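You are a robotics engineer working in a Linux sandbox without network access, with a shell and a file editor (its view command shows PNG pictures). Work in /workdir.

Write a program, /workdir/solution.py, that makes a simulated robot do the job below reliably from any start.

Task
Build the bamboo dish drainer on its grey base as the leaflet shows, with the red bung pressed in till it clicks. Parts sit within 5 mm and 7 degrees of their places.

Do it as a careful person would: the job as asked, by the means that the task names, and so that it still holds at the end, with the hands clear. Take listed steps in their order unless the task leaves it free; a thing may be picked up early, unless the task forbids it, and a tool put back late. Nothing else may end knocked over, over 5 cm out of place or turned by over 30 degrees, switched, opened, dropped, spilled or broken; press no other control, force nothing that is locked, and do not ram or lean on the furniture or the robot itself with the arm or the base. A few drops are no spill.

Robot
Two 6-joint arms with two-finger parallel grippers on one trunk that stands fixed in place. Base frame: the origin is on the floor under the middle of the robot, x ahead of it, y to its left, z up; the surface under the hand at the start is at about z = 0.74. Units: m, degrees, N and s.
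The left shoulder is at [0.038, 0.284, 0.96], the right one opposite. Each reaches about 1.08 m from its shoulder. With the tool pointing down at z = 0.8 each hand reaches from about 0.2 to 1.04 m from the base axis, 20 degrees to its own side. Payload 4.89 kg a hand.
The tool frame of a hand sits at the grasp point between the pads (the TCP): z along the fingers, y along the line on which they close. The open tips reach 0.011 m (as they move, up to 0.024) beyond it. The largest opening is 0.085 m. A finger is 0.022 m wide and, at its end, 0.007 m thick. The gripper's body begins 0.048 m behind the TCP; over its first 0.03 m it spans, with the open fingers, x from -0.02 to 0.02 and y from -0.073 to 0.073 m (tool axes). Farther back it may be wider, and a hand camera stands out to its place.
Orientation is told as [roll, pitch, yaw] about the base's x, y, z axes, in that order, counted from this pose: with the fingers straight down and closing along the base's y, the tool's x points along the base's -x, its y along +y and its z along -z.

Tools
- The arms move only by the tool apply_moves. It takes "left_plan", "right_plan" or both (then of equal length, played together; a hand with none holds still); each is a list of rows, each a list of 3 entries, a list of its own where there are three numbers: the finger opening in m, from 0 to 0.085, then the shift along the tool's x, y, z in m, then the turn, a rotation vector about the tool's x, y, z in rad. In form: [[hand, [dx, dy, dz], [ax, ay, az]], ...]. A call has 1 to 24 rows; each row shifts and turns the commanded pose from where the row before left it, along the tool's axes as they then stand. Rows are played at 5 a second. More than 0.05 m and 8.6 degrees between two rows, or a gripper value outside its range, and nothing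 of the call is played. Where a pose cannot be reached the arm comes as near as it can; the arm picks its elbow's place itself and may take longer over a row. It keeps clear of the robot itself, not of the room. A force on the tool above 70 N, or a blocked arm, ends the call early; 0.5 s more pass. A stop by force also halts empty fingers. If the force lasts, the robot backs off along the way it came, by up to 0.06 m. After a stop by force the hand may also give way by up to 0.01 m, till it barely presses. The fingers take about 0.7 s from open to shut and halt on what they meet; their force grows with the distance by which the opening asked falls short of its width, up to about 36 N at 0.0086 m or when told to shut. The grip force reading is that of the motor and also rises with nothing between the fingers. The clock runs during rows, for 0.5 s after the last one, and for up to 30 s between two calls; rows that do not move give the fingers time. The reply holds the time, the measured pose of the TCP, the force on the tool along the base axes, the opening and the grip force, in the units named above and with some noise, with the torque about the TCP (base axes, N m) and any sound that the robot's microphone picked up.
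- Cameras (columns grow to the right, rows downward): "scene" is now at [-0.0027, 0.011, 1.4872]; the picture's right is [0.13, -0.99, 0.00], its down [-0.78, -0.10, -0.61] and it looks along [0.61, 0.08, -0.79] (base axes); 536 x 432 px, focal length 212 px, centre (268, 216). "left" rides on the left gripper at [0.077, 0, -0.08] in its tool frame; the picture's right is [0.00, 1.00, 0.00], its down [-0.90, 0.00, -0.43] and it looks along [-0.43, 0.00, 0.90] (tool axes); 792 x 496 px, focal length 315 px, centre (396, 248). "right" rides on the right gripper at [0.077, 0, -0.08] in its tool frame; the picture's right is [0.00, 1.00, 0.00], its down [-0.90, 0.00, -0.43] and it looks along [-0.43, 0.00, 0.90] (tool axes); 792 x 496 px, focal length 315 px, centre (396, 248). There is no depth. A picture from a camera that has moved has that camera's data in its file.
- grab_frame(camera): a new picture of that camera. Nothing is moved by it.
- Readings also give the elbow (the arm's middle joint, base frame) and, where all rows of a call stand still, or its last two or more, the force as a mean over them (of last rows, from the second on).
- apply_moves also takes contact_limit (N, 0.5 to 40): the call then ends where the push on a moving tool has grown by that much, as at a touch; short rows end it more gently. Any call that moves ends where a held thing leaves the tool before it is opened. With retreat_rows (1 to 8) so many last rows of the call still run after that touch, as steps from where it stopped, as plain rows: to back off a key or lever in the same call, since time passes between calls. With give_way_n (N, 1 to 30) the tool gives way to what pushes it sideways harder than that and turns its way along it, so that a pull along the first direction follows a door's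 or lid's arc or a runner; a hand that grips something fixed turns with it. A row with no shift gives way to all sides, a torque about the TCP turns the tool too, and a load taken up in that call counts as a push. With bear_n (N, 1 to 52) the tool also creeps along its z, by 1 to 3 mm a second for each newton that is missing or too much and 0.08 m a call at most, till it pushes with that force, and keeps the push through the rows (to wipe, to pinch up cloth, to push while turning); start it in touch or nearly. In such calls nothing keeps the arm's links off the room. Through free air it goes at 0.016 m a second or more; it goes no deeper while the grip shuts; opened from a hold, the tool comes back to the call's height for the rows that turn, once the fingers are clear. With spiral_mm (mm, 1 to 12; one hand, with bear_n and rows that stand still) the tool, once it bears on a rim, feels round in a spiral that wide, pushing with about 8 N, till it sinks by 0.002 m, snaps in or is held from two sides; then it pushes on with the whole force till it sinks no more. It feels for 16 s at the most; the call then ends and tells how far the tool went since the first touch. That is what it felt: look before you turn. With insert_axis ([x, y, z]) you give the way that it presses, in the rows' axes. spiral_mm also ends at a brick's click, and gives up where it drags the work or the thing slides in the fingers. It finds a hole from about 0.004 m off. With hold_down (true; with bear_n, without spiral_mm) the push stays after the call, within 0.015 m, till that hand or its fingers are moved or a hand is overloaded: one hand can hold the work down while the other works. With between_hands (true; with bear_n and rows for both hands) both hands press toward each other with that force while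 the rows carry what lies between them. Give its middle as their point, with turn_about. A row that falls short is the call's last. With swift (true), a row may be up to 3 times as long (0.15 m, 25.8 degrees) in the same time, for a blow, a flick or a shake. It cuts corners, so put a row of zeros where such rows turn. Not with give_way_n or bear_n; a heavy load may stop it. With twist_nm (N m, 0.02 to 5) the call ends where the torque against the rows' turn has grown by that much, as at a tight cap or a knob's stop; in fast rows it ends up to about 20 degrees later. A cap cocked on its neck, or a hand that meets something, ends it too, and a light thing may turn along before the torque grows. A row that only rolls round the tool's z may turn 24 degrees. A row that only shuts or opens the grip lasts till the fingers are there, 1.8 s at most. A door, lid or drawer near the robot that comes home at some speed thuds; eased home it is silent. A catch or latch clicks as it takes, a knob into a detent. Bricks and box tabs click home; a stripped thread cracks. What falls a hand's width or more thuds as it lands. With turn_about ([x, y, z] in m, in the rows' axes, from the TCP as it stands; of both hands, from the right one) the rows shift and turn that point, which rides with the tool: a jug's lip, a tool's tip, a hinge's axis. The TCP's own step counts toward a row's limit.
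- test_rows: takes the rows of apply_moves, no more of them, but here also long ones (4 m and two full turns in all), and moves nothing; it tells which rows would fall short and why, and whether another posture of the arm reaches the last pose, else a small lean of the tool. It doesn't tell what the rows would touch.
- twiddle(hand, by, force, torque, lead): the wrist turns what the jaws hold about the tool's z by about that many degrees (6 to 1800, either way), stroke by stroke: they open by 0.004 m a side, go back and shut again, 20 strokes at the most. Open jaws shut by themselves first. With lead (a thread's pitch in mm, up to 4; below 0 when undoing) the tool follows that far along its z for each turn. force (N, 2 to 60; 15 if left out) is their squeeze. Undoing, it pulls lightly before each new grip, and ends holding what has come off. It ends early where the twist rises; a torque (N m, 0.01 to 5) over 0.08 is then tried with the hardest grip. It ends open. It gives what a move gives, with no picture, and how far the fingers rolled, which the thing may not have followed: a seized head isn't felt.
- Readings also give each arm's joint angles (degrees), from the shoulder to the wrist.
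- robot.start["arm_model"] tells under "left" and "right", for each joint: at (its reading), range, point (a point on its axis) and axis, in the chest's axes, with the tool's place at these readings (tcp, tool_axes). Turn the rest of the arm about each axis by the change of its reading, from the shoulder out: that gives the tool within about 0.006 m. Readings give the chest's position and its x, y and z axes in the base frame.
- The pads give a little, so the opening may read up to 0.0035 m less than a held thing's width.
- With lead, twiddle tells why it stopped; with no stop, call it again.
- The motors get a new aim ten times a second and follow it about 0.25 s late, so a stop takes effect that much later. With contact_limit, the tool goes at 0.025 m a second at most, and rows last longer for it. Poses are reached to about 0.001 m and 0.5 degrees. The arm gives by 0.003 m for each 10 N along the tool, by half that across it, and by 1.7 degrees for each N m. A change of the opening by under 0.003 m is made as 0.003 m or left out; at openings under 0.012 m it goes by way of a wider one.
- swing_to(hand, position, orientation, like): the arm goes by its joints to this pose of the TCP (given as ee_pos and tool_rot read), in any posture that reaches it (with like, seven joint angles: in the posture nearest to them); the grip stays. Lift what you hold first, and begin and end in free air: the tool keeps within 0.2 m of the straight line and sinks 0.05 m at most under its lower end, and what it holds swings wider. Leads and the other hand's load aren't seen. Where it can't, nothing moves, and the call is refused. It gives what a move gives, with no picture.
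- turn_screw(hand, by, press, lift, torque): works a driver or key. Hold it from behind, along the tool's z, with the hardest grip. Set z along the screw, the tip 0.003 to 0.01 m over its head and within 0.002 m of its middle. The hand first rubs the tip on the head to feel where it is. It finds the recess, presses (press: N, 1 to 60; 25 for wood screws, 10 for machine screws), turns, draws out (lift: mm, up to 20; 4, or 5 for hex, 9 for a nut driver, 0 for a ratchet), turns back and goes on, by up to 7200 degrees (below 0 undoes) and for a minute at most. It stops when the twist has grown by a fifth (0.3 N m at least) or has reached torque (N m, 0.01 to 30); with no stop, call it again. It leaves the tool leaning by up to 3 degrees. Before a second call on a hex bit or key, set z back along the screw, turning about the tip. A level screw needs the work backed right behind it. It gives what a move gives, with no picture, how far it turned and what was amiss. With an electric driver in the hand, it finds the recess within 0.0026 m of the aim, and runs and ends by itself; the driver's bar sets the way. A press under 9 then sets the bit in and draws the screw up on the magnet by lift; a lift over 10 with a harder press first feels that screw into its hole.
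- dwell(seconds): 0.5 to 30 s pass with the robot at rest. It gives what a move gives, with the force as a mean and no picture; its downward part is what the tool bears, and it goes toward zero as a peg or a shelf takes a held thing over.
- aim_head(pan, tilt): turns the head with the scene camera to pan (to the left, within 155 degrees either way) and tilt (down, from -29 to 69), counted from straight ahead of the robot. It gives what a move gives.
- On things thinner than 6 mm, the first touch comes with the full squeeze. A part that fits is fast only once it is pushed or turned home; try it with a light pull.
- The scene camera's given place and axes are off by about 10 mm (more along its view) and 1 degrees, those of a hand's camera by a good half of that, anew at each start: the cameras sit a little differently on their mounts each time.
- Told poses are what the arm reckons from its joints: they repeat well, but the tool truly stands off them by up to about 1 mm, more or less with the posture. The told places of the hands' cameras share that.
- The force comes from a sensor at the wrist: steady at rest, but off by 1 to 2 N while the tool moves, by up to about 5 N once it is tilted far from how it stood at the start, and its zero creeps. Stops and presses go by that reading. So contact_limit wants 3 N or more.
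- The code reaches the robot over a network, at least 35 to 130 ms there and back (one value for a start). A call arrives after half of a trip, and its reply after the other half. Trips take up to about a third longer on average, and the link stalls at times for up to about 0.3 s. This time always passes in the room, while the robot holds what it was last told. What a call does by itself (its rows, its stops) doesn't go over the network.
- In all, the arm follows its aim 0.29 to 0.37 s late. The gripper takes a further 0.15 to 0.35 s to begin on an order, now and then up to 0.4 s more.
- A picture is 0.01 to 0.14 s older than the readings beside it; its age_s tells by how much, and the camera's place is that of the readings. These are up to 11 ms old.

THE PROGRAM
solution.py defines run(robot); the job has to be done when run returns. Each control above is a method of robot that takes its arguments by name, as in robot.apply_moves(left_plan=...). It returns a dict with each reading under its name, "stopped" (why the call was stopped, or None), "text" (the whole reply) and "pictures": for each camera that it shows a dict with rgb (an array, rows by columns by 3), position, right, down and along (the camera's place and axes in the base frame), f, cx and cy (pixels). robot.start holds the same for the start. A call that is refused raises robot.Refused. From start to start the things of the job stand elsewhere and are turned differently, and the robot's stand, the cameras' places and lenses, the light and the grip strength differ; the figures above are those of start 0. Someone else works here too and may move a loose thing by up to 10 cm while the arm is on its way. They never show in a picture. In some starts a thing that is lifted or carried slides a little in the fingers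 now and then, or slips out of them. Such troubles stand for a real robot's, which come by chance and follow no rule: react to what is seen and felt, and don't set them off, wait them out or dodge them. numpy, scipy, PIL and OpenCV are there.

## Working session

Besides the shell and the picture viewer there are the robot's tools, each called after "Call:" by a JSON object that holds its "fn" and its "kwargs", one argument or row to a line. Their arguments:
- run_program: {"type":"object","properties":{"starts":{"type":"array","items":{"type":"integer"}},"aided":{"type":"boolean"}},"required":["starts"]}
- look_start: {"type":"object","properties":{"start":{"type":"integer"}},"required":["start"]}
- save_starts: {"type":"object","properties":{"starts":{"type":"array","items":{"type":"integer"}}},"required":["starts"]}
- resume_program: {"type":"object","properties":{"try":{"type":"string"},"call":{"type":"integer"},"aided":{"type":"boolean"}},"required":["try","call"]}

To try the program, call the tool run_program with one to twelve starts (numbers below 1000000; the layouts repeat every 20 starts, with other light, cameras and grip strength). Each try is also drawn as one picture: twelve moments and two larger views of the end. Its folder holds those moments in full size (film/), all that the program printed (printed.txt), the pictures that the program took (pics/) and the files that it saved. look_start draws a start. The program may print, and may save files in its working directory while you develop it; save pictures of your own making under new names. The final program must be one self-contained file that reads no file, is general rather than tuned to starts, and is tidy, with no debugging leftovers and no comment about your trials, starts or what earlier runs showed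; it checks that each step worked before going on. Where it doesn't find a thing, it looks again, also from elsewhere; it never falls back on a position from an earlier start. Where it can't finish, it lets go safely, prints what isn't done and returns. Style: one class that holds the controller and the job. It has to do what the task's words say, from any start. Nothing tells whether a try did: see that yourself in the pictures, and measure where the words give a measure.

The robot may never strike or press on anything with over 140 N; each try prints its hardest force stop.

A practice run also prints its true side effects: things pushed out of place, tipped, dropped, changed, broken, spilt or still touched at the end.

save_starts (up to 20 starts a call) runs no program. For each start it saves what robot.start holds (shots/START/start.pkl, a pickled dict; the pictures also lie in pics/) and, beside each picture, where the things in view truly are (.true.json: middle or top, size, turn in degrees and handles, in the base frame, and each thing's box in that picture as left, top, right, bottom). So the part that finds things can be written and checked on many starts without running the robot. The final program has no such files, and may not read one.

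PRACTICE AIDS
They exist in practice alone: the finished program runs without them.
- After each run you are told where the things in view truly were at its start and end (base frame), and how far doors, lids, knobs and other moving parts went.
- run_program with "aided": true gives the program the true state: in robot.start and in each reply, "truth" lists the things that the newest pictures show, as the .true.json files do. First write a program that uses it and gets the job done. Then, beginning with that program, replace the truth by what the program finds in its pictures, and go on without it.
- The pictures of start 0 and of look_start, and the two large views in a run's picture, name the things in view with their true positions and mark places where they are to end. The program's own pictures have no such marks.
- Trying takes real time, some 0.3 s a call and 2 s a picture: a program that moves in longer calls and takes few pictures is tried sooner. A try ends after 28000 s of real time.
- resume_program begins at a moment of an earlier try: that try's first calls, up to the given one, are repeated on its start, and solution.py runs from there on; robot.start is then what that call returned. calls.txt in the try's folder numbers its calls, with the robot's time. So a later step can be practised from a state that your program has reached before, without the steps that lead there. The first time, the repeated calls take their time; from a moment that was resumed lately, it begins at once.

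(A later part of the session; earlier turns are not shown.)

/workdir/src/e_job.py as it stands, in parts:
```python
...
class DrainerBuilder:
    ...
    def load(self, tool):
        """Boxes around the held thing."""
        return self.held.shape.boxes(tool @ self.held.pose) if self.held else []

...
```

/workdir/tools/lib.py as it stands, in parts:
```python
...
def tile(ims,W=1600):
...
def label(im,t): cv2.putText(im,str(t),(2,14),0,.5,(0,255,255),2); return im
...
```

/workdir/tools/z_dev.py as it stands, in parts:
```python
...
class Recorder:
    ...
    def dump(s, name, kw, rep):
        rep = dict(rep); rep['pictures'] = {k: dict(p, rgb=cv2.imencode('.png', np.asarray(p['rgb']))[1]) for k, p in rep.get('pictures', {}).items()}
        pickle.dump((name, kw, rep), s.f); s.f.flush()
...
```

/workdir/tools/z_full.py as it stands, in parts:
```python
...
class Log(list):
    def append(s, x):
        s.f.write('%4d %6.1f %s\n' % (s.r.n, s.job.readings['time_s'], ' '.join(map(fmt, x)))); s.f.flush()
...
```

Call:
{"fn": "run_program", "kwargs": {
  "starts": [1002,1003,1004,1005,1006,1007,1012,1016,1001,1009,1017,1018]
}}

```text
start 1002: the program ran to its end; ended at 2102 s after 1342 calls; force stops 0; side effects: none; picture: runs/032_start1002/film.png
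truly, at the start (base frame, m): notched drainer foot middle [0.53, 0.417, 0.76], turned -90.0 degrees; drilled drainer rail middle [0.55, 0.521, 0.761], turned 0.0 degrees; notched drainer foot middle [0.53, 0.365, 0.76], turned -90.0 degrees; drilled drainer rail middle [0.55, 0.469, 0.761], turned 0.0 degrees; plate peg middle [0.636, -0.207, 0.799], turned -91.0 degrees; plate peg middle [0.636, -0.257, 0.799], turned -91.0 degrees; plate peg middle [0.589, -0.157, 0.799], turned -91.0 degrees; plate peg middle [0.588, -0.207, 0.799], turned -91.0 degrees; plate peg middle [0.588, -0.257, 0.799], turned -91.0 degrees; tall glass post middle [0.637, -0.157, 0.823], turned -91.0 degrees; plate peg middle [0.587, -0.307, 0.799], turned -91.0 degrees; plate peg middle [0.541, -0.156, 0.799], turned -91.0 degrees; plate peg middle [0.54, -0.206, 0.799], turned -91.0 degrees; plate peg middle [0.54, -0.256, 0.799], turned -91.0 degrees; plate peg middle [0.539, -0.306, 0.799], turned -91.0 degrees; tall glass post middle [0.635, -0.307, 0.823], turned -91.0 degrees
truly, at the end (base frame, m): notched drainer foot middle [0.581, 0.038, 0.758], turned -90.0 degrees; drilled drainer rail middle [0.539, 0.142, 0.763], turned 90.0 degrees; notched drainer foot middle [0.581, 0.248, 0.758], turned -90.0 degrees; drilled drainer rail middle [0.623, 0.142, 0.763], turned -90.0 degrees; plate peg middle [0.539, 0.094, 0.81], turned -68.0 degrees; plate peg middle [0.539, 0.126, 0.81], turned -36.0 degrees; plate peg middle [0.539, 0.158, 0.81], turned -48.0 degrees; plate peg middle [0.538, 0.19, 0.81], turned -42.0 degrees; plate peg middle [0.539, 0.222, 0.81], turned -36.0 degrees; tall glass post middle [0.623, 0.062, 0.834], turned -73.0 degrees; plate peg middle [0.623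, 0.094, 0.81], turned -23.0 degrees; plate peg middle [0.623, 0.126, 0.81], turned -48.0 degrees; plate peg middle [0.623, 0.158, 0.81], turned -43.0 degrees; plate peg middle [0.623, 0.19, 0.81], turned -12.0 degrees; plate peg middle [0.623, 0.222, 0.81], turned -43.0 degrees; tall glass post middle [0.639, -0.313, 0.824], turned -91.0 degrees
The bung has clicked home.
Trouble: the rail has left the fingers
Trouble: no post is to be found
Trouble: no post is to be found
Trouble: no post is to be found
Trouble: no post is to be found
Trouble: no post is to be found
Trouble: no post is to be found
Trouble: no post is to be found
Trouble: no post is to be found
Trouble: no post is to be found
Trouble: no post is to be found
Trouble: no post is to be found
Trouble: no post is to be found
Trouble: no post is to be found
Trouble: no post is to be found
Trouble: no post is to be found
Trouble: no post is to be found
Not in place: near post, cup.

start 1003: the program ran to its end; ended at 541 s after 294 calls; force stops 0; side effects: none; picture: runs/032_start1003/film.png
truly, at the start (base frame, m): notched drainer foot middle [0.589, 0.507, 0.76], turned -89.0 degrees; drilled drainer rail middle [0.6, 0.471, 0.761], turned 0.0 degrees; notched drainer foot middle [0.58, 0.315, 0.76], turned -90.0 degrees; drilled drainer rail middle [0.6, 0.419, 0.761], turned 0.0 degrees; plate peg middle [0.677, -0.224, 0.799], turned -90.0 degrees; plate peg middle [0.677, -0.274, 0.799], turned -90.0 degrees; plate peg middle [0.629, -0.174, 0.799], turned -90.0 degrees; plate peg middle [0.629, -0.224, 0.799], turned -90.0 degrees; plate peg middle [0.629, -0.274, 0.799], turned -90.0 degrees; tall glass post middle [0.677, -0.174, 0.823], turned -90.0 degrees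; plate peg middle [0.629, -0.324, 0.799], turned -90.0 degrees; plate peg middle [0.581, -0.174, 0.799], turned -90.0 degrees; plate peg middle [0.581, -0.224, 0.799], turned -90.0 degrees; plate peg middle [0.581, -0.274, 0.799], turned -90.0 degrees; plate peg middle [0.581, -0.324, 0.799], turned -90.0 degrees; tall glass post middle [0.677, -0.324, 0.823], turned -90.0 degrees
truly, at the end (base frame, m): notched drainer foot middle [0.631, -0.011, 0.758], turned -90.0 degrees; drilled drainer rail middle [0.673, 0.094, 0.763], turned -90.0 degrees; notched drainer foot middle [0.631, 0.199, 0.758], turned -90.0 degrees; drilled drainer rail middle [0.589, 0.094, 0.763], turned -90.0 degrees; plate peg middle [0.589, 0.078, 0.81], turned -76.0 degrees; plate peg middle [0.588, 0.046, 0.81], turned -75.0 degrees; plate peg middle [0.673, 0.046, 0.81], turned -41.0 degrees; plate peg middle [0.589, 0.174, 0.81], turned -49.0 degrees; plate peg middle [0.588, 0.142, 0.81], turned -23.0 degrees; tall glass post middle [0.673, 0.014, 0.834], turned -75.0 degrees; plate peg middle [0.588, 0.11, 0.81], turned -32.0 degrees; plate peg middle [0.673, 0.174, 0.81], turned -73.0 degrees; plate peg middle [0.673, 0.142, 0.81], turned -43.0 degrees; plate peg middle [0.673, 0.11, 0.81], turned -35.0 degrees; plate peg middle [0.673, 0.078, 0.81], turned -56.0 degrees; tall glass post middle [0.589, 0.014, 0.834], turned -60.0 degrees
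The bung has clicked home.
The drainer is built.

start 1004: the program ran to its end; ended at 524 s after 292 calls; force stops 0; side effects: none; picture: runs/032_start1004/film.png
truly, at the start (base frame, m): notched drainer foot middle [0.53, 0.317, 0.76], turned -90.0 degrees; drilled drainer rail middle [0.55, 0.421, 0.761], turned 0.0 degrees; notched drainer foot middle [0.53, 0.265, 0.76], turned -90.0 degrees; drilled drainer rail middle [0.55, 0.369, 0.761], turned 0.0 degrees; plate peg middle [0.659, -0.294, 0.799], turned -89.0 degrees; plate peg middle [0.659, -0.344, 0.799], turned -89.0 degrees; plate peg middle [0.61, -0.244, 0.799], turned -89.0 degrees; plate peg middle [0.611, -0.294, 0.799], turned -89.0 degrees; plate peg middle [0.611, -0.344, 0.799], turned -89.0 degrees; tall glass post middle [0.658, -0.244, 0.823], turned -89.0 degrees; plate peg middle [0.612, -0.394, 0.799], turned -89.0 degrees; plate peg middle [0.562, -0.245, 0.799], turned -89.0 degrees; plate peg middle [0.563, -0.295, 0.799], turned -89.0 degrees; plate peg middle [0.563, -0.345, 0.799], turned -89.0 degrees; plate peg middle [0.564, -0.395, 0.799], turned -89.0 degrees; tall glass post middle [0.66, -0.394, 0.823], turned -89.0 degrees
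truly, at the end (base frame, m): notched drainer foot middle [0.579, -0.061, 0.758], turned -90.0 degrees; drilled drainer rail middle [0.538, 0.043, 0.763], turned -91.0 degrees; notched drainer foot middle [0.581, 0.149, 0.758], turned -90.0 degrees; drilled drainer rail middle [0.622, 0.044, 0.763], turned -90.0 degrees; plate peg middle [0.538, 0.027, 0.81], turned 14.0 degrees; plate peg middle [0.538, -0.004, 0.81], turned 12.0 degrees; plate peg middle [0.621, -0.004, 0.81], turned -55.0 degrees; plate peg middle [0.539, 0.123, 0.81], turned -52.0 degrees; plate peg middle [0.539, 0.091, 0.81], turned -17.0 degrees; tall glass post middle [0.621, -0.036, 0.834], turned -65.0 degrees; plate peg middle [0.538, 0.059, 0.81], turned -20.0 degrees; plate peg middle [0.622, 0.124, 0.81], turned -67.0 degrees; plate peg middle [0.622, 0.091, 0.81], turned -29.0 degrees; plate peg middle [0.622, 0.059, 0.81], turned -20.0 degrees; plate peg middle [0.622, 0.028, 0.81], turned -20.0 degrees; tall glass post middle [0.537, -0.037, 0.834], turned -42.0 degrees
The bung has clicked home.
The drainer is built.

start 1005: the program ran to its end; ended at 554 s after 294 calls; force stops 0; side effects: none; picture: runs/032_start1005/film.png
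truly, at the start (base frame, m): notched drainer foot middle [0.58, 0.417, 0.76], turned -90.0 degrees; drilled drainer rail middle [0.6, 0.521, 0.761], turned 0.0 degrees; notched drainer foot middle [0.58, 0.365, 0.76], turned -90.0 degrees; drilled drainer rail middle [0.6, 0.469, 0.761], turned 0.0 degrees; plate peg middle [0.698, -0.183, 0.799], turned -81.0 degrees; plate peg middle [0.706, -0.233, 0.799], turned -81.0 degrees; plate peg middle [0.643, -0.141, 0.799], turned -81.0 degrees; plate peg middle [0.651, -0.191, 0.799], turned -81.0 degrees; plate peg middle [0.659, -0.24, 0.799], turned -81.0 degrees; tall glass post middle [0.691, -0.134, 0.823], turned -81.0 degrees; plate peg middle [0.666, -0.29, 0.799], turned -81.0 degrees; plate peg middle [0.596, -0.149, 0.799], turned -81.0 degrees; plate peg middle [0.604, -0.198, 0.799], turned -81.0 degrees; plate peg middle [0.611, -0.247, 0.799], turned -81.0 degrees; plate peg middle [0.619, -0.297, 0.799], turned -81.0 degrees; tall glass post middle [0.714, -0.282, 0.823], turned -81.0 degrees
truly, at the end (base frame, m): notched drainer foot middle [0.63, 0.038, 0.758], turned -90.0 degrees; drilled drainer rail middle [0.588, 0.143, 0.763], turned -90.0 degrees; notched drainer foot middle [0.631, 0.248, 0.758], turned -90.0 degrees; drilled drainer rail middle [0.672, 0.143, 0.763], turned -90.0 degrees; plate peg middle [0.588, 0.127, 0.81], turned -65.0 degrees; plate peg middle [0.588, 0.095, 0.81], turned 9.0 degrees; plate peg middle [0.672, 0.095, 0.81], turned -29.0 degrees; plate peg middle [0.588, 0.223, 0.81], turned -46.0 degrees; plate peg middle [0.588, 0.191, 0.81], turned -21.0 degrees; tall glass post middle [0.672, 0.063, 0.834], turned -70.0 degrees; plate peg middle [0.588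, 0.159, 0.81], turned -14.0 degrees; plate peg middle [0.672, 0.223, 0.81], turned -60.0 degrees; plate peg middle [0.672, 0.191, 0.81], turned -36.0 degrees; plate peg middle [0.672, 0.159, 0.81], turned -32.0 degrees; plate peg middle [0.672, 0.127, 0.81], turned -24.0 degrees; tall glass post middle [0.588, 0.063, 0.834], turned -52.0 degrees
The bung has clicked home.
The drainer is built.

start 1006: the program ran to its end; ended at 531 s after 290 calls; force stops 0; side effects: none; picture: runs/032_start1006/film.png
truly, at the start (base frame, m): notched drainer foot middle [0.678, 0.32, 0.76], turned -93.0 degrees; drilled drainer rail middle [0.704, 0.423, 0.761], turned -3.0 degrees; notched drainer foot middle [0.693, 0.259, 0.76], turned -107.0 degrees; drilled drainer rail middle [0.701, 0.371, 0.761], turned -3.0 degrees; plate peg middle [0.802, -0.292, 0.799], turned -93.0 degrees; plate peg middle [0.799, -0.342, 0.799], turned -93.0 degrees; plate peg middle [0.757, -0.24, 0.799], turned -93.0 degrees; plate peg middle [0.754, -0.29, 0.799], turned -93.0 degrees; plate peg middle [0.752, -0.34, 0.799], turned -93.0 degrees; tall glass post middle [0.805, -0.242, 0.823], turned -93.0 degrees; plate peg middle [0.749, -0.39, 0.799], turned -93.0 degrees; plate peg middle [0.709, -0.237, 0.799], turned -93.0 degrees; plate peg middle [0.706, -0.287, 0.799], turned -93.0 degrees; plate peg middle [0.704, -0.337, 0.799], turned -93.0 degrees; plate peg middle [0.701, -0.387, 0.799], turned -93.0 degrees; tall glass post middle [0.797, -0.392, 0.823], turned -93.0 degrees
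truly, at the end (base frame, m): notched drainer foot middle [0.73, 0.149, 0.758], turned -90.0 degrees; drilled drainer rail middle [0.688, 0.044, 0.763], turned -90.0 degrees; notched drainer foot middle [0.73, -0.061, 0.758], turned -90.0 degrees; drilled drainer rail middle [0.773, 0.044, 0.763], turned -90.0 degrees; plate peg middle [0.688, -0.004, 0.81], turned -74.0 degrees; plate peg middle [0.688, 0.028, 0.81], turned 13.0 degrees; plate peg middle [0.688, 0.06, 0.81], turned -37.0 degrees; plate peg middle [0.688, 0.092, 0.81], turned -26.0 degrees; plate peg middle [0.688, 0.124, 0.81], turned -59.0 degrees; tall glass post middle [0.688, -0.036, 0.834], turned -87.0 degrees; plate peg middle [0.772, -0.004, 0.81], turned -47.0 degrees; plate peg middle [0.772, 0.028, 0.81], turned -36.0 degrees; plate peg middle [0.773, 0.06, 0.81], turned -29.0 degrees; plate peg middle [0.772, 0.092, 0.81], turned -32.0 degrees; plate peg middle [0.773, 0.124, 0.81], turned -60.0 degrees; tall glass post middle [0.772, -0.036, 0.834], turned -67.0 degrees
The bung has clicked home.
The drainer is built.

start 1007: the program ran to its end; ended at 642 s after 345 calls; force stops 0; side effects: none; picture: runs/032_start1007/film.png
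truly, at the start (base frame, m): notched drainer foot middle [0.53, 0.317, 0.76], turned -90.0 degrees; drilled drainer rail middle [0.562, 0.472, 0.753], turned -1.0 degrees; notched drainer foot middle [0.53, 0.265, 0.76], turned -90.0 degrees; drilled drainer rail middle [0.55, 0.369, 0.761], turned 0.0 degrees; plate peg middle [0.633, -0.303, 0.799], turned -94.0 degrees; plate peg middle [0.629, -0.353, 0.799], turned -94.0 degrees; plate peg middle [0.588, -0.25, 0.799], turned -94.0 degrees; plate peg middle [0.585, -0.299, 0.799], turned -94.0 degrees; plate peg middle [0.581, -0.349, 0.799], turned -94.0 degrees; tall glass post middle [0.636, -0.253, 0.823], turned -94.0 degrees; plate peg middle [0.578, -0.399, 0.799], turned -94.0 degrees; plate peg middle [0.54, -0.246, 0.799], turned -94.0 degrees; plate peg middle [0.537, -0.296, 0.799], turned -94.0 degrees; plate peg middle [0.533, -0.346, 0.799], turned -94.0 degrees; plate peg middle [0.53, -0.396, 0.799], turned -94.0 degrees; tall glass post middle [0.626, -0.403, 0.823], turned -94.0 degrees
truly, at the end (base frame, m): notched drainer foot middle [0.581, 0.149, 0.758], turned -90.0 degrees; drilled drainer rail middle [0.539, 0.044, 0.763], turned -90.0 degrees; notched drainer foot middle [0.581, -0.061, 0.758], turned -90.0 degrees; drilled drainer rail middle [0.623, 0.044, 0.763], turned -90.0 degrees; plate peg middle [0.539, -0.003, 0.81], turned 10.0 degrees; plate peg middle [0.539, 0.029, 0.81], turned 17.0 degrees; plate peg middle [0.539, 0.06, 0.81], turned -40.0 degrees; plate peg middle [0.539, 0.093, 0.81], turned -28.0 degrees; plate peg middle [0.539, 0.125, 0.81], turned -36.0 degrees; tall glass post middle [0.539, -0.035, 0.834], turned -64.0 degrees; plate peg middle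 [0.623, -0.003, 0.81], turned -21.0 degrees; plate peg middle [0.623, 0.029, 0.81], turned -40.0 degrees; plate peg middle [0.623, 0.061, 0.81], turned -39.0 degrees; plate peg middle [0.623, 0.093, 0.81], turned -25.0 degrees; plate peg middle [0.623, 0.125, 0.81], turned -49.0 degrees; tall glass post middle [0.623, -0.036, 0.834], turned -50.0 degrees
Trouble: the fingers have missed the bung
The bung has clicked home.
The drainer is built.

start 1012: the program ran to its end; ended at 682 s after 369 calls; force stops 0; side effects: none; picture: runs/032_start1012/film.png
truly, at the start (base frame, m): notched drainer foot middle [0.626, 0.411, 0.76], turned -95.0 degrees; drilled drainer rail middle [0.656, 0.513, 0.761], turned -5.0 degrees; notched drainer foot middle [0.622, 0.359, 0.76], turned -95.0 degrees; drilled drainer rail middle [0.651, 0.461, 0.761], turned -5.0 degrees; plate peg middle [0.758, -0.187, 0.799], turned -92.0 degrees; plate peg middle [0.755, -0.237, 0.799], turned -92.0 degrees; plate peg middle [0.712, -0.135, 0.799], turned -92.0 degrees; plate peg middle [0.71, -0.185, 0.799], turned -92.0 degrees; plate peg middle [0.708, -0.235, 0.799], turned -92.0 degrees; tall glass post middle [0.76, -0.137, 0.823], turned -92.0 degrees; plate peg middle [0.705, -0.284, 0.799], turned -92.0 degrees; plate peg middle [0.664, -0.133, 0.799], turned -92.0 degrees; plate peg middle [0.662, -0.183, 0.799], turned -92.0 degrees; plate peg middle [0.66, -0.233, 0.799], turned -92.0 degrees; plate peg middle [0.657, -0.282, 0.799], turned -92.0 degrees; tall glass post middle [0.753, -0.287, 0.823], turned -92.0 degrees
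truly, at the end (base frame, m): notched drainer foot middle [0.68, 0.039, 0.758], turned -90.0 degrees; drilled drainer rail middle [0.638, 0.144, 0.763], turned 90.0 degrees; notched drainer foot middle [0.68, 0.249, 0.758], turned -90.0 degrees; drilled drainer rail middle [0.722, 0.144, 0.763], turned -90.0 degrees; plate peg middle [0.639, 0.096, 0.81], turned -74.0 degrees; plate peg middle [0.639, 0.128, 0.81], turned -58.0 degrees; plate peg middle [0.638, 0.16, 0.81], turned -56.0 degrees; plate peg middle [0.639, 0.192, 0.81], turned -37.0 degrees; plate peg middle [0.638, 0.224, 0.81], turned -78.0 degrees; tall glass post middle [0.638, 0.064, 0.834], turned -74.0 degrees; plate peg middle [0.722, 0.096, 0.81], turned -37.0 degrees; plate peg middle [0.722, 0.128, 0.81], turned -52.0 degrees; plate peg middle [0.722, 0.16, 0.81], turned -40.0 degrees; plate peg middle [0.722, 0.192, 0.81], turned -39.0 degrees; plate peg middle [0.722, 0.224, 0.81], turned -45.0 degrees; tall glass post middle [0.722, 0.064, 0.834], turned -74.0 degrees
The bung has clicked home.
Trouble: the foot has left the fingers
Trouble: the rail has left the fingers
Trouble: things have moved around the place of the far rail
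The drainer is built.

start 1016: the program ran to its end; ended at 530 s after 291 calls; force stops 0; side effects: none; picture: runs/032_start1016/film.png
truly, at the start (base frame, m): notched drainer foot middle [0.525, 0.416, 0.76], turned -95.0 degrees; drilled drainer rail middle [0.555, 0.518, 0.761], turned -5.0 degrees; notched drainer foot middle [0.521, 0.364, 0.76], turned -95.0 degrees; drilled drainer rail middle [0.55, 0.466, 0.761], turned -5.0 degrees; plate peg middle [0.64, -0.2, 0.799], turned -81.0 degrees; plate peg middle [0.648, -0.249, 0.799], turned -81.0 degrees; plate peg middle [0.584, -0.158, 0.799], turned -81.0 degrees; plate peg middle [0.592, -0.207, 0.799], turned -81.0 degrees; plate peg middle [0.6, -0.256, 0.799], turned -81.0 degrees; tall glass post middle [0.632, -0.15, 0.823], turned -81.0 degrees; plate peg middle [0.608, -0.306, 0.799], turned -81.0 degrees; plate peg middle [0.537, -0.165, 0.799], turned -81.0 degrees; plate peg middle [0.545, -0.215, 0.799], turned -81.0 degrees; plate peg middle [0.553, -0.264, 0.799], turned -81.0 degrees; plate peg middle [0.561, -0.313, 0.799], turned -81.0 degrees; tall glass post middle [0.655, -0.298, 0.823], turned -81.0 degrees
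truly, at the end (base frame, m): notched drainer foot middle [0.58, 0.038, 0.758], turned -90.0 degrees; drilled drainer rail middle [0.539, 0.143, 0.763], turned -90.0 degrees; notched drainer foot middle [0.581, 0.248, 0.758], turned -90.0 degrees; drilled drainer rail middle [0.623, 0.143, 0.763], turned -90.0 degrees; plate peg middle [0.539, 0.127, 0.81], turned -66.0 degrees; plate peg middle [0.539, 0.095, 0.81], turned 30.0 degrees; plate peg middle [0.623, 0.095, 0.81], turned -40.0 degrees; plate peg middle [0.539, 0.223, 0.81], turned -34.0 degrees; plate peg middle [0.539, 0.191, 0.81], turned -29.0 degrees; tall glass post middle [0.623, 0.063, 0.834], turned -67.0 degrees; plate peg middle [0.539, 0.159, 0.81], turned -18.0 degrees; plate peg middle [0.623, 0.223, 0.81], turned -29.0 degrees; plate peg middle [0.623, 0.191, 0.81], turned -37.0 degrees; plate peg middle [0.623, 0.159, 0.81], turned -16.0 degrees; plate peg middle [0.623, 0.127, 0.81], turned -12.0 degrees; tall glass post middle [0.539, 0.063, 0.834], turned -49.0 degrees
The bung has clicked home.
The drainer is built.

start 1001: the program ran to its end; ended at 717 s after 399 calls; force stops 0; side effects: none; picture: runs/032_start1001/film.png
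truly, at the start (base frame, m): notched drainer foot middle [0.63, 0.267, 0.76], turned -90.0 degrees; drilled drainer rail middle [0.65, 0.371, 0.761], turned 0.0 degrees; notched drainer foot middle [0.63, 0.215, 0.76], turned -90.0 degrees; drilled drainer rail middle [0.65, 0.319, 0.761], turned 0.0 degrees; plate peg middle [0.739, -0.357, 0.799], turned -87.0 degrees; plate peg middle [0.742, -0.407, 0.799], turned -87.0 degrees; plate peg middle [0.688, -0.309, 0.799], turned -87.0 degrees; plate peg middle [0.691, -0.359, 0.799], turned -87.0 degrees; plate peg middle [0.694, -0.409, 0.799], turned -87.0 degrees; tall glass post middle [0.736, -0.307, 0.823], turned -87.0 degrees; plate peg middle [0.697, -0.459, 0.799], turned -87.0 degrees; plate peg middle [0.64, -0.312, 0.799], turned -87.0 degrees; plate peg middle [0.643, -0.362, 0.799], turned -87.0 degrees; plate peg middle [0.646, -0.412, 0.799], turned -87.0 degrees; plate peg middle [0.649, -0.462, 0.799], turned -87.0 degrees; tall glass post middle [0.744, -0.456, 0.823], turned -87.0 degrees
truly, at the end (base frame, m): notched drainer foot middle [0.68, 0.099, 0.758], turned -90.0 degrees; drilled drainer rail middle [0.723, -0.006, 0.763], turned -90.0 degrees; notched drainer foot middle [0.681, -0.111, 0.758], turned -90.0 degrees; drilled drainer rail middle [0.639, -0.006, 0.763], turned -90.0 degrees; plate peg middle [0.639, -0.022, 0.81], turned 17.0 degrees; plate peg middle [0.639, -0.054, 0.81], turned 5.0 degrees; plate peg middle [0.723, -0.054, 0.81], turned -31.0 degrees; plate peg middle [0.639, 0.074, 0.81], turned -55.0 degrees; plate peg middle [0.639, 0.042, 0.81], turned -10.0 degrees; tall glass post middle [0.723, -0.086, 0.834], turned -73.0 degrees; plate peg middle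 [0.639, 0.01, 0.81], turned -16.0 degrees; plate peg middle [0.722, 0.074, 0.81], turned -51.0 degrees; plate peg middle [0.722, 0.042, 0.81], turned -18.0 degrees; plate peg middle [0.722, 0.01, 0.81], turned -9.0 degrees; plate peg middle [0.723, -0.022, 0.81], turned -5.0 degrees; tall glass post middle [0.639, -0.086, 0.834], turned -57.0 degrees
The bung has clicked home.
The drainer is built.

start 1009: the program ran to its end; ended at 539 s after 295 calls; force stops 0; side effects: none; picture: runs/032_start1009/film.png
truly, at the start (base frame, m): notched drainer foot middle [0.48, 0.317, 0.76], turned -90.0 degrees; drilled drainer rail middle [0.5, 0.421, 0.761], turned 0.0 degrees; notched drainer foot middle [0.48, 0.265, 0.76], turned -90.0 degrees; drilled drainer rail middle [0.5, 0.369, 0.761], turned 0.0 degrees; plate peg middle [0.607, -0.306, 0.799], turned -85.0 degrees; plate peg middle [0.612, -0.356, 0.799], turned -85.0 degrees; plate peg middle [0.555, -0.261, 0.799], turned -85.0 degrees; plate peg middle [0.559, -0.31, 0.799], turned -85.0 degrees; plate peg middle [0.564, -0.36, 0.799], turned -85.0 degrees; tall glass post middle [0.603, -0.257, 0.823], turned -85.0 degrees; plate peg middle [0.568, -0.41, 0.799], turned -85.0 degrees; plate peg middle [0.507, -0.265, 0.799], turned -85.0 degrees; plate peg middle [0.512, -0.314, 0.799], turned -85.0 degrees; plate peg middle [0.516, -0.364, 0.799], turned -85.0 degrees; plate peg middle [0.52, -0.414, 0.799], turned -85.0 degrees; tall glass post middle [0.616, -0.406, 0.823], turned -85.0 degrees
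truly, at the end (base frame, m): notched drainer foot middle [0.531, -0.061, 0.758], turned -90.0 degrees; drilled drainer rail middle [0.573, 0.044, 0.763], turned -90.0 degrees; notched drainer foot middle [0.531, 0.149, 0.758], turned -90.0 degrees; drilled drainer rail middle [0.489, 0.044, 0.763], turned -90.0 degrees; plate peg middle [0.488, 0.028, 0.81], turned 19.0 degrees; plate peg middle [0.488, -0.004, 0.81], turned 20.0 degrees; plate peg middle [0.572, -0.004, 0.81], turned -22.0 degrees; plate peg middle [0.489, 0.124, 0.81], turned -44.0 degrees; plate peg middle [0.489, 0.092, 0.81], turned -14.0 degrees; tall glass post middle [0.572, -0.036, 0.834], turned -51.0 degrees; plate peg middle [0.488, 0.06, 0.81], turned -18.0 degrees; plate peg middle [0.572, 0.124, 0.81], turned -58.0 degrees; plate peg middle [0.572, 0.092, 0.81], turned -14.0 degrees; plate peg middle [0.572, 0.06, 0.81], turned -14.0 degrees; plate peg middle [0.572, 0.028, 0.81], turned -3.0 degrees; tall glass post middle [0.489, -0.036, 0.834], turned -42.0 degrees
The bung has clicked home.
The drainer is built.

start 1017: the program ran to its end; ended at 592 s after 318 calls; force stops 0; side effects: none; picture: runs/032_start1017/film.png
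truly, at the start (base frame, m): notched drainer foot middle [0.68, 0.417, 0.76], turned -90.0 degrees; drilled drainer rail middle [0.7, 0.521, 0.761], turned 0.0 degrees; notched drainer foot middle [0.699, 0.582, 0.749], turned 88.0 degrees; drilled drainer rail middle [0.7, 0.469, 0.761], turned 0.0 degrees; plate peg middle [0.805, -0.202, 0.799], turned -90.0 degrees; plate peg middle [0.805, -0.252, 0.799], turned -90.0 degrees; plate peg middle [0.757, -0.152, 0.799], turned -90.0 degrees; plate peg middle [0.757, -0.202, 0.799], turned -90.0 degrees; plate peg middle [0.757, -0.252, 0.799], turned -90.0 degrees; tall glass post middle [0.805, -0.152, 0.823], turned -90.0 degrees; plate peg middle [0.757, -0.302, 0.799], turned -90.0 degrees; plate peg middle [0.709, -0.152, 0.799], turned -90.0 degrees; plate peg middle [0.709, -0.202, 0.799], turned -90.0 degrees; plate peg middle [0.709, -0.252, 0.799], turned -90.0 degrees; plate peg middle [0.709, -0.302, 0.799], turned -90.0 degrees; tall glass post middle [0.805, -0.302, 0.823], turned -90.0 degrees
truly, at the end (base frame, m): notched drainer foot middle [0.73, 0.248, 0.758], turned -90.0 degrees; drilled drainer rail middle [0.772, 0.143, 0.763], turned -90.0 degrees; notched drainer foot middle [0.73, 0.038, 0.758], turned 90.0 degrees; drilled drainer rail middle [0.688, 0.143, 0.763], turned -90.0 degrees; plate peg middle [0.688, 0.095, 0.81], turned -67.0 degrees; plate peg middle [0.688, 0.127, 0.81], turned -78.0 degrees; plate peg middle [0.772, 0.096, 0.81], turned -41.0 degrees; plate peg middle [0.689, 0.223, 0.81], turned -55.0 degrees; plate peg middle [0.689, 0.191, 0.81], turned -31.0 degrees; tall glass post middle [0.772, 0.064, 0.834], turned -86.0 degrees; plate peg middle [0.688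, 0.159, 0.81], turned -24.0 degrees; plate peg middle [0.772, 0.159, 0.81], turned -121.0 degrees; plate peg middle [0.772, 0.223, 0.81], turned -65.0 degrees; plate peg middle [0.772, 0.191, 0.81], turned -107.0 degrees; plate peg middle [0.772, 0.127, 0.81], turned -35.0 degrees; tall glass post middle [0.688, 0.063, 0.834], turned -53.0 degrees
The bung has clicked home.
The drainer is built.

start 1018: the program ran to its end; ended at 547 s after 292 calls; force stops 0; side effects: none; picture: runs/032_start1018/film.png
truly, at the start (base frame, m): notched drainer foot middle [0.63, 0.255, 0.76], turned 87.0 degrees; drilled drainer rail middle [0.7, 0.371, 0.761], turned 0.0 degrees; notched drainer foot middle [0.68, 0.215, 0.76], turned -90.0 degrees; drilled drainer rail middle [0.7, 0.319, 0.761], turned 0.0 degrees; plate peg middle [0.806, -0.35, 0.799], turned -95.0 degrees; plate peg middle [0.802, -0.4, 0.799], turned -95.0 degrees; plate peg middle [0.763, -0.296, 0.799], turned -95.0 degrees; plate peg middle [0.758, -0.346, 0.799], turned -95.0 degrees; plate peg middle [0.754, -0.396, 0.799], turned -95.0 degrees; tall glass post middle [0.81, -0.3, 0.823], turned -95.0 degrees; plate peg middle [0.749, -0.446, 0.799], turned -95.0 degrees; plate peg middle [0.715, -0.292, 0.799], turned -95.0 degrees; plate peg middle [0.71, -0.342, 0.799], turned -95.0 degrees; plate peg middle [0.706, -0.392, 0.799], turned -95.0 degrees; plate peg middle [0.702, -0.441, 0.799], turned -95.0 degrees; tall glass post middle [0.797, -0.45, 0.823], turned -95.0 degrees
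truly, at the end (base frame, m): notched drainer foot middle [0.731, 0.098, 0.758], turned 90.0 degrees; drilled drainer rail middle [0.688, -0.007, 0.763], turned -90.0 degrees; notched drainer foot middle [0.73, -0.112, 0.758], turned -90.0 degrees; drilled drainer rail middle [0.772, -0.007, 0.763], turned -90.0 degrees; plate peg middle [0.687, -0.055, 0.81], turned -82.0 degrees; plate peg middle [0.687, -0.023, 0.81], turned 10.0 degrees; plate peg middle [0.688, 0.009, 0.81], turned -36.0 degrees; plate peg middle [0.688, 0.041, 0.81], turned -28.0 degrees; plate peg middle [0.688, 0.073, 0.81], turned -60.0 degrees; tall glass post middle [0.687, -0.087, 0.834], turned -79.0 degrees; plate peg middle [0.772, -0.055, 0.81], turned -24.0 degrees; plate peg middle [0.772, -0.023, 0.81], turned -51.0 degrees; plate peg middle [0.772, 0.009, 0.81], turned -28.0 degrees; plate peg middle [0.772, 0.041, 0.81], turned -24.0 degrees; plate peg middle [0.772, 0.073, 0.81], turned -72.0 degrees; tall glass post middle [0.772, -0.087, 0.834], turned -65.0 degrees
The bung has clicked home.
The drainer is built.
```

View /workdir/runs/032_start1002/film.png

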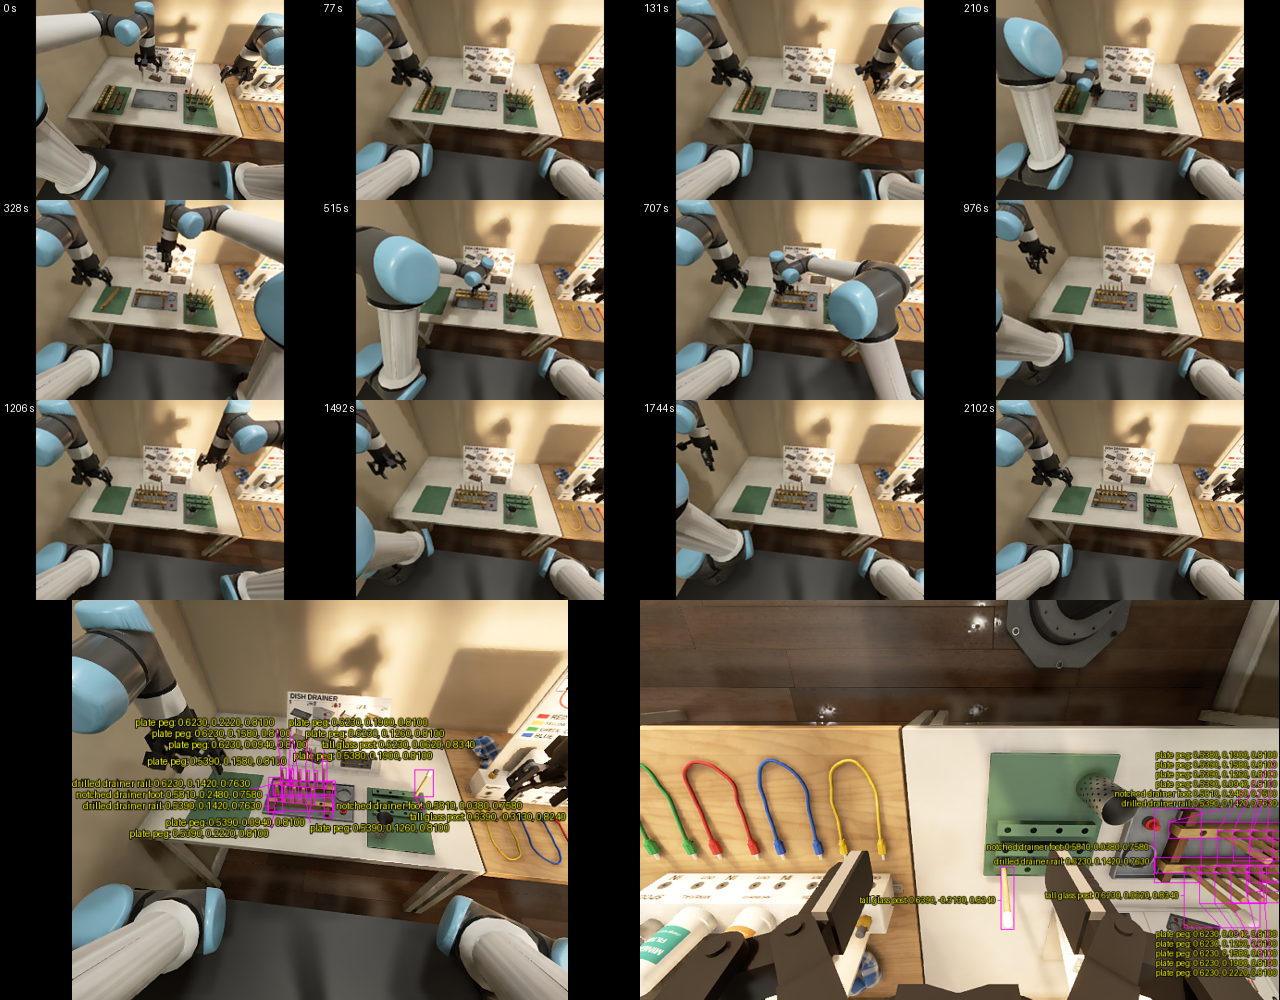

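```bash
cd /workdir && ls runs/032_start1002 && ls runs/032_start1002/pics | wc -l && ls runs/032_start1002/pics | head -20 && cat tools/lib.py tools/z_dev.py tools/calls.py && head -20 runs/032_start1002/calls.txt | cut -c1-200
```

```text
calls.txt
film
film.png
pics
printed.txt
solution.py
786
000_left.json
000_left.png
000_right.json
000_right.png
000_scene.json
000_scene.png
004_scene.json
004_scene.png
007_right.json
007_right.png
011_right.json
011_right.png
014_right.json
014_right.png
019_left.json
019_left.png
023_left.json
023_left.png
026_left.json
026_left.png
import glob,pickle,sys,time,json,os
_src=''.join(open(f).read() for f in sorted(glob.glob('/workdir/src/[a-y]_*.py')))
open('/tmp/_sol.py','w').write(_src)
exec(compile(_src,'/tmp/_sol.py','exec'))
np.set_printoptions(precision=2,suppress=True,linewidth=200)
def campose(p): return make_pose(Rotation.from_matrix(np.c_[p['right'],p['down'],p['along']]).as_matrix(),p['position'])
def toolof(st,h): return make_pose(Rotation.from_euler('xyz',st[h+'_tool_rot'],degrees=True).as_matrix()@TOOL_DOWN,st[h+'_ee_pos'])
def md(d): return np.r_[d[:3]*1000,d[3:]/DEG]
def draw(v,items,s=2,crop=True,pad=12):
    """items: (shape,pose,boxes,carrier)"""
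    S=[(Sighting(sh,p,v,b,c),p) for sh,p,b,c in items]; S=[x for x in S if len(x[0].points)]
    lo,hi=np.array([0,0]),np.array(v.rgb.shape[1::-1])
    if crop and S:
        uv=np.vstack([v.project(carry_points(g.carrier@p,g.points)) for g,p in S]); lo=np.maximum(uv.min(0)-pad,0).astype(int); hi=(uv.max(0)+pad).astype(int)
    im=cv2.resize(np.clip(255*(v.rgb[lo[1]:hi[1],lo[0]:hi[0],::-1]/255)**.8,0,255).astype('u1'),None,fx=s,fy=s,interpolation=cv2.INTER_CUBIC)
    for g,p in S:
        m,w,_,_=g.measure(p,1.5)
        for q,mi,wi in zip(v.project(carry_points(g.carrier@p,g.points)),m,w):
            c=(255,0,0) if wi<.3 else (0,255,0) if abs(mi)<.8 else (0,0,255)
            x,y=((q-lo+.5)*s-.5).round().astype(int); k=2 if s>1.5 else 1; im[max(y,0):y+k,max(x,0):x+k]=c
    return np.ascontiguousarray(im[::-1,::-1] if v.gap is not None else im)
def tile(ims,W=1600):
    rows=[];cur=[];w=0
    for im in ims:
        im=im[:,:W]
        if w+im.shape[1]>W: rows.append(cur);cur=[];w=0
        cur.append(im);w+=im.shape[1]
    rows.append(cur); out=[]
    for r in rows:
        h=max(i.shape[0] for i in r); x=np.hstack([np.pad(i,((0,h-i.shape[0]),(0,0),(0,0))) for i in r]); out.append(np.pad(x,((0,0),(0,W-x.shape[1]),(0,0))))
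    return np.vstack(out)
def label(im,t): cv2.putText(im,str(t),(2,14),0,.5,(0,255,255),2); return im
def readlog(d):
    out=[]
    with open(d+'/log.pkl','rb') as f:
        while True:
            try: out.append(pickle.load(f))
            except Exception: break
    return out
def decode(rep):
    rep=dict(rep); rep['pictures']={k:dict(p,rgb=cv2.imdecode(p['rgb'],1)) for k,p in rep.get('pictures',{}).items()}; return rep
class Done(Exception): pass
class Replay:
    class Refused(Exception): pass
    def __init__(s,d): s.log=readlog(d); s.start=decode(s.log[0][2]); s.n=0
    def __getattr__(s,name):
        def call(**kw):
            s.n+=1
            if s.n>=len(s.log): raise Done()
            if s.log[s.n][0]!=name: raise Done('diverged %d %s %s'%(s.n,name,s.log[s.n][0]))
            return decode(s.log[s.n][2])
        return call
def show(job):
    for t in job.things: print('  ', t.shape.name, t.centre*1000, 'axis', t.pose[:3, 2], 'yaw %.1f' % (heading(t.pose)/DEG))
SHAPES={s.name:s for s in STOCK}
def jobat(L,n):
    """the job's state just before the picture of call n, and that view"""
    rep=decode(L[n][2]); sn=rep['snap']; m=n
    while 'time_s' not in L[m][2] or L[m][0]=='grab_frame': m-=1
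    job=DrainerBuilder(SimpleNamespace(start=decode(L[0][2]),Refused=Replay.Refused)); job.readings=L[m][2]
    job.mounts,job.told,job.bench,job.hand=sn['mounts'],sn['told'],sn['bench'],sn['hand']
    job.corrections=sn.get('corrections',job.corrections)
    job.aims={h:job.tool(h) for h in HANDS}
    job.things=[Thing(SHAPES[a],p.copy()) for a,p in sn['things']]; job.tray=job.things[0]
    job.held=Thing(SHAPES[sn['held'][0]],sn['held'][1].copy()) if sn['held'] else None
    job.robot=SimpleNamespace(grab_frame=lambda camera: rep)
    v=job.look(); v.hand=job.hand
    return job,v
def gripset(keep=lambda g: True, part=None):
    G=[g for g in pickle.load(open('/tmp/gripset.pkl','rb')) if keep(g)]
    for g in G if part is None else G[part::2]:
        yield dict(g,v=View(dict(g['pic'],rgb=cv2.imdecode(g['pic']['rgb'],1)),g['mount'],g['tool'],g['gap']))


# ---- development wrapper
import pickle, time, traceback
np.set_printoptions(precision=2, suppress=True, linewidth=200)
class Recorder:
    def __init__(s, r):
        s._r = r; s.start = r.start; s.Refused = r.Refused; s.f = open('log.pkl', 'wb'); s.n = 0; s.dump('start', {}, r.start)
    def dump(s, name, kw, rep):
        rep = dict(rep); rep['pictures'] = {k: dict(p, rgb=cv2.imencode('.png', np.asarray(p['rgb']))[1]) for k, p in rep.get('pictures', {}).items()}
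        pickle.dump((name, kw, rep), s.f); s.f.flush()
    def __getattr__(s, name):
        def call(**kw):
            rep = getattr(s._r, name)(**kw); s.n += 1; s.dump(name, kw, dict(rep, snap=snapshot(s.job)) if name == 'grab_frame' else rep); return rep
        return call
def md(d): return np.r_[d[:3]*1000, d[3:]/DEG]
def show(job):
    for t in job.things: print('  ', t.shape.name, t.centre*1000, 'axis', t.pose[:3, 2], 'yaw %.1f' % (heading(t.pose)/DEG))
def snapshot(job):
    return dict(things=[(t.shape.name, t.pose.copy()) for t in job.things], held=(job.held.shape.name, job.held.pose.copy()) if job.held else None,
                mounts={h: m.copy() for h, m in job.mounts.items()}, told=job.told, corrections=dict(job.corrections), bench=job.bench, hand=job.hand)
import sys
exec(open('/workdir/tools/lib.py').read())
L=readlog('/workdir/runs/'+sys.argv[1])
for n in range(int(sys.argv[2]),min(int(sys.argv[3])+1,len(L))):
    name,kw,rep=L[n]
    if name=='test_rows': print(n,'test',rep['text'][:150]); continue
    if name=='grab_frame': print(n,'pic',kw['camera'],list(rep['pictures'].values())[0].get('age_s')); continue
    h='left' if 'left_plan' in kw else 'right'
    rows=kw.get(h+'_plan',[])
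    print(n,rep['time_s'],h[0],len(rows),'o%.0f'%(rows[0][0]*1000) if rows else name,{k:v for k,v in kw.items() if 'plan' not in k} or '',np.array(rep[h+'_ee_pos'])*1000,rep[h+'_tool_rot'],rep[h+'_force'],rep[h+'_wrist_torque'],'g%.1f'%(rep[h+'_finger_gap']*1000),rep[h+'_grip_force'],(rep['stopped'] or '')[:18],{k:v for k,v in rep.items() if 'sound' in k or 'hear' in k} or '')
1 2.3 s apply_moves
2 5.0 s apply_moves
3 5.1 s grab_frame
4 5.5 s test_rows
5 9.6 s apply_moves
6 9.7 s grab_frame
7 9.9 s test_rows
8 13.2 s apply_moves
9 13.3 s grab_frame
10 13.4 s test_rows
11 16.8 s apply_moves
12 16.9 s grab_frame
13 23.1 s apply_moves
14 23.2 s test_rows
15 27.0 s apply_moves
16 27.1 s grab_frame
17 27.2 s test_rows
18 30.5 s apply_moves
19 30.7 s grab_frame
20 30.8 s test_rows
```

```bash
cd /workdir && cat runs/032_start1002/pics/007_right.json; echo; python3 - <<'EOF'
import glob,json,numpy as np,cv2,os
d='runs/032_start1002/pics/'
out=[]
P=np.array([0.637,-0.310,0.823])
for f in sorted(glob.glob(d+'*_right.json'),key=lambda f:int(os.path.basename(f).split('_')[0])):
    j=json.load(open(f)); n=int(os.path.basename(f).split('_')[0])
    R=np.array([j['right'],j['down'],j['along']]); l=R@(P-j['position'])
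    if l[2]<0.05: continue
    u=l[:2]/l[2]*j['f']+[j['cx'],j['cy']]
    if 20<u[0]<770 and 20<u[1]<476: out.append((n,round(float(l[2]),2),u.round().astype(int).tolist()))
print([o[0] for o in out])
import pickle; pickle.dump(out,open('/tmp/o.pkl','wb'))
EOF
cat tools/z_full.py
```

```text
{"position": [0.4752, 0.1748, 1.0121], "right": [0.5443, 0.8389, 0.0021], "down": [0.7198, -0.4683, 0.5124], "along": [0.4308, -0.2774, -0.8588], "f": 315.4, "cx": 396.0, "cy": 248.0, "age_s": 0.095}
[0, 7, 42, 46, 49, 53, 65, 68, 72, 77, 80, 84, 195, 199, 202, 205, 216, 219, 222, 227, 230, 233, 264, 285, 288, 291, 295, 304, 307, 310, 315, 318, 321, 356, 370, 383, 397, 411, 424, 438, 452, 465, 479, 492, 518, 521, 525, 528, 538, 541, 544, 548, 551, 554, 579, 582, 585, 589, 599, 602, 605, 609, 612, 615, 641, 644, 647, 650, 659, 663, 666, 670, 673, 676, 702, 705, 708, 711, 721, 724, 727, 730, 733, 736, 762, 765, 768, 771, 781, 785, 788, 792, 795, 798, 822, 825, 828, 832, 842, 845, 848, 851, 854, 857, 883, 886, 889, 892, 902, 905, 908, 911, 914, 917, 942, 945, 948, 951, 961, 964, 967, 971, 974, 977, 1002, 1005, 1008, 1011, 1020, 1023, 1026, 1030, 1033, 1036, 1061, 1064, 1067, 1070, 1079, 1082, 1085, 1088, 1091, 1094, 1120, 1123, 1126, 1129, 1138, 1141, 1144, 1148, 1151, 1154, 1179, 1182, 1185, 1188, 1198, 1201, 1204, 1207, 1210, 1213, 1239, 1242, 1245, 1248, 1258, 1261, 1264, 1267, 1270, 1273, 1298, 1301, 1304, 1307, 1317, 1320, 1323, 1327, 1330, 1333, 1358, 1361, 1365, 1368, 1377, 1380, 1383, 1387, 1390, 1393]
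def fmt(x):
    if isinstance(x, np.ndarray) and x.shape == (6,): return str(md(x))
    if isinstance(x, np.ndarray) and x.shape == (3,): return str(x*1000)
    if isinstance(x, np.ndarray) and x.shape == (4, 4): return str(x[:3, 3]*1000) + str(x[:3, 2])
    if isinstance(x, float): return '%.2f' % x
    if isinstance(x, SimpleNamespace) and hasattr(x, 'grip'):
        t0 = x.thing.pose @ x.twin @ x.grip.tool if x.thing is not DBG.job.held else DBG.job.aim; t1 = x.goal @ x.grip.tool
        f = lambda t: 'lean %2.0f roll %4.0f' % (angle_between(t[:3, 2], -EZ)/DEG, arm_posture(x.hand, t).roll/DEG)
        return '%s %s %s c%.1f w%.0f open %s at %s | %s | %s' % (x.place.name if x.place else 'STAGE ' + x.thing.shape.name, x.hand, '', x.cost, x.grip.width*1000, [round((o or 0)*1000) for o in x.openings], x.thing.centre*1000, f(t0), f(t1))
    return str(x)
class Log(list):
    def append(s, x):
        s.f.write('%4d %6.1f %s\n' % (s.r.n, s.job.readings['time_s'], ' '.join(map(fmt, x)))); s.f.flush()
def run(robot):
    global DBG
    if not all(h in robot.start.get('pictures', {}) for h in HANDS):
        robot.start = dict(robot.start, pictures={h: robot.grab_frame(camera=h)['pictures'][h] for h in HANDS})
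    r = Recorder(robot); r.job = job = DrainerBuilder(r)
    DBG = Log(); DBG.f = open('dbg.txt', 'w'); DBG.r = r; DBG.job = job
    try: job.build()
    except Exception: traceback.print_exc()
    print('calls', r.n, 't', job.readings['time_s'])
    pickle.dump(([(t.shape.name, t.pose) for t in job.things], job.mounts, job.bench), open('state.pkl', 'wb'))
```

```bash
cd /workdir && python3 - <<'EOF'
exec(open('tools/lib.py').read())
o={x[0]:x for x in pickle.load(open('/tmp/o.pkl','rb'))}
d='runs/032_start1002/pics/'
ims=[]
for n in (0,42,46,49,65,68,72,77,216,219,222,304,307,310,356,370,383,397,411,424,438,452,465,479,492,538,541,544,548,551,554):
    im=cv2.imread(d+'%03d_right.png'%n); u=np.array(o[n][2]); h=int(0.1*315/o[n][1])
    im=cv2.copyMakeBorder(im,300,300,300,300,0); u=u+300
    c=im[u[1]-h:u[1]+h,u[0]-h*2//3:u[0]+h*2//3][::-1,::-1]
    ims.append(label(cv2.resize(c,(200,300),interpolation=cv2.INTER_CUBIC),n))
cv2.imwrite('v/a.png',tile(ims))
EOF
```

```text
(no output)
```

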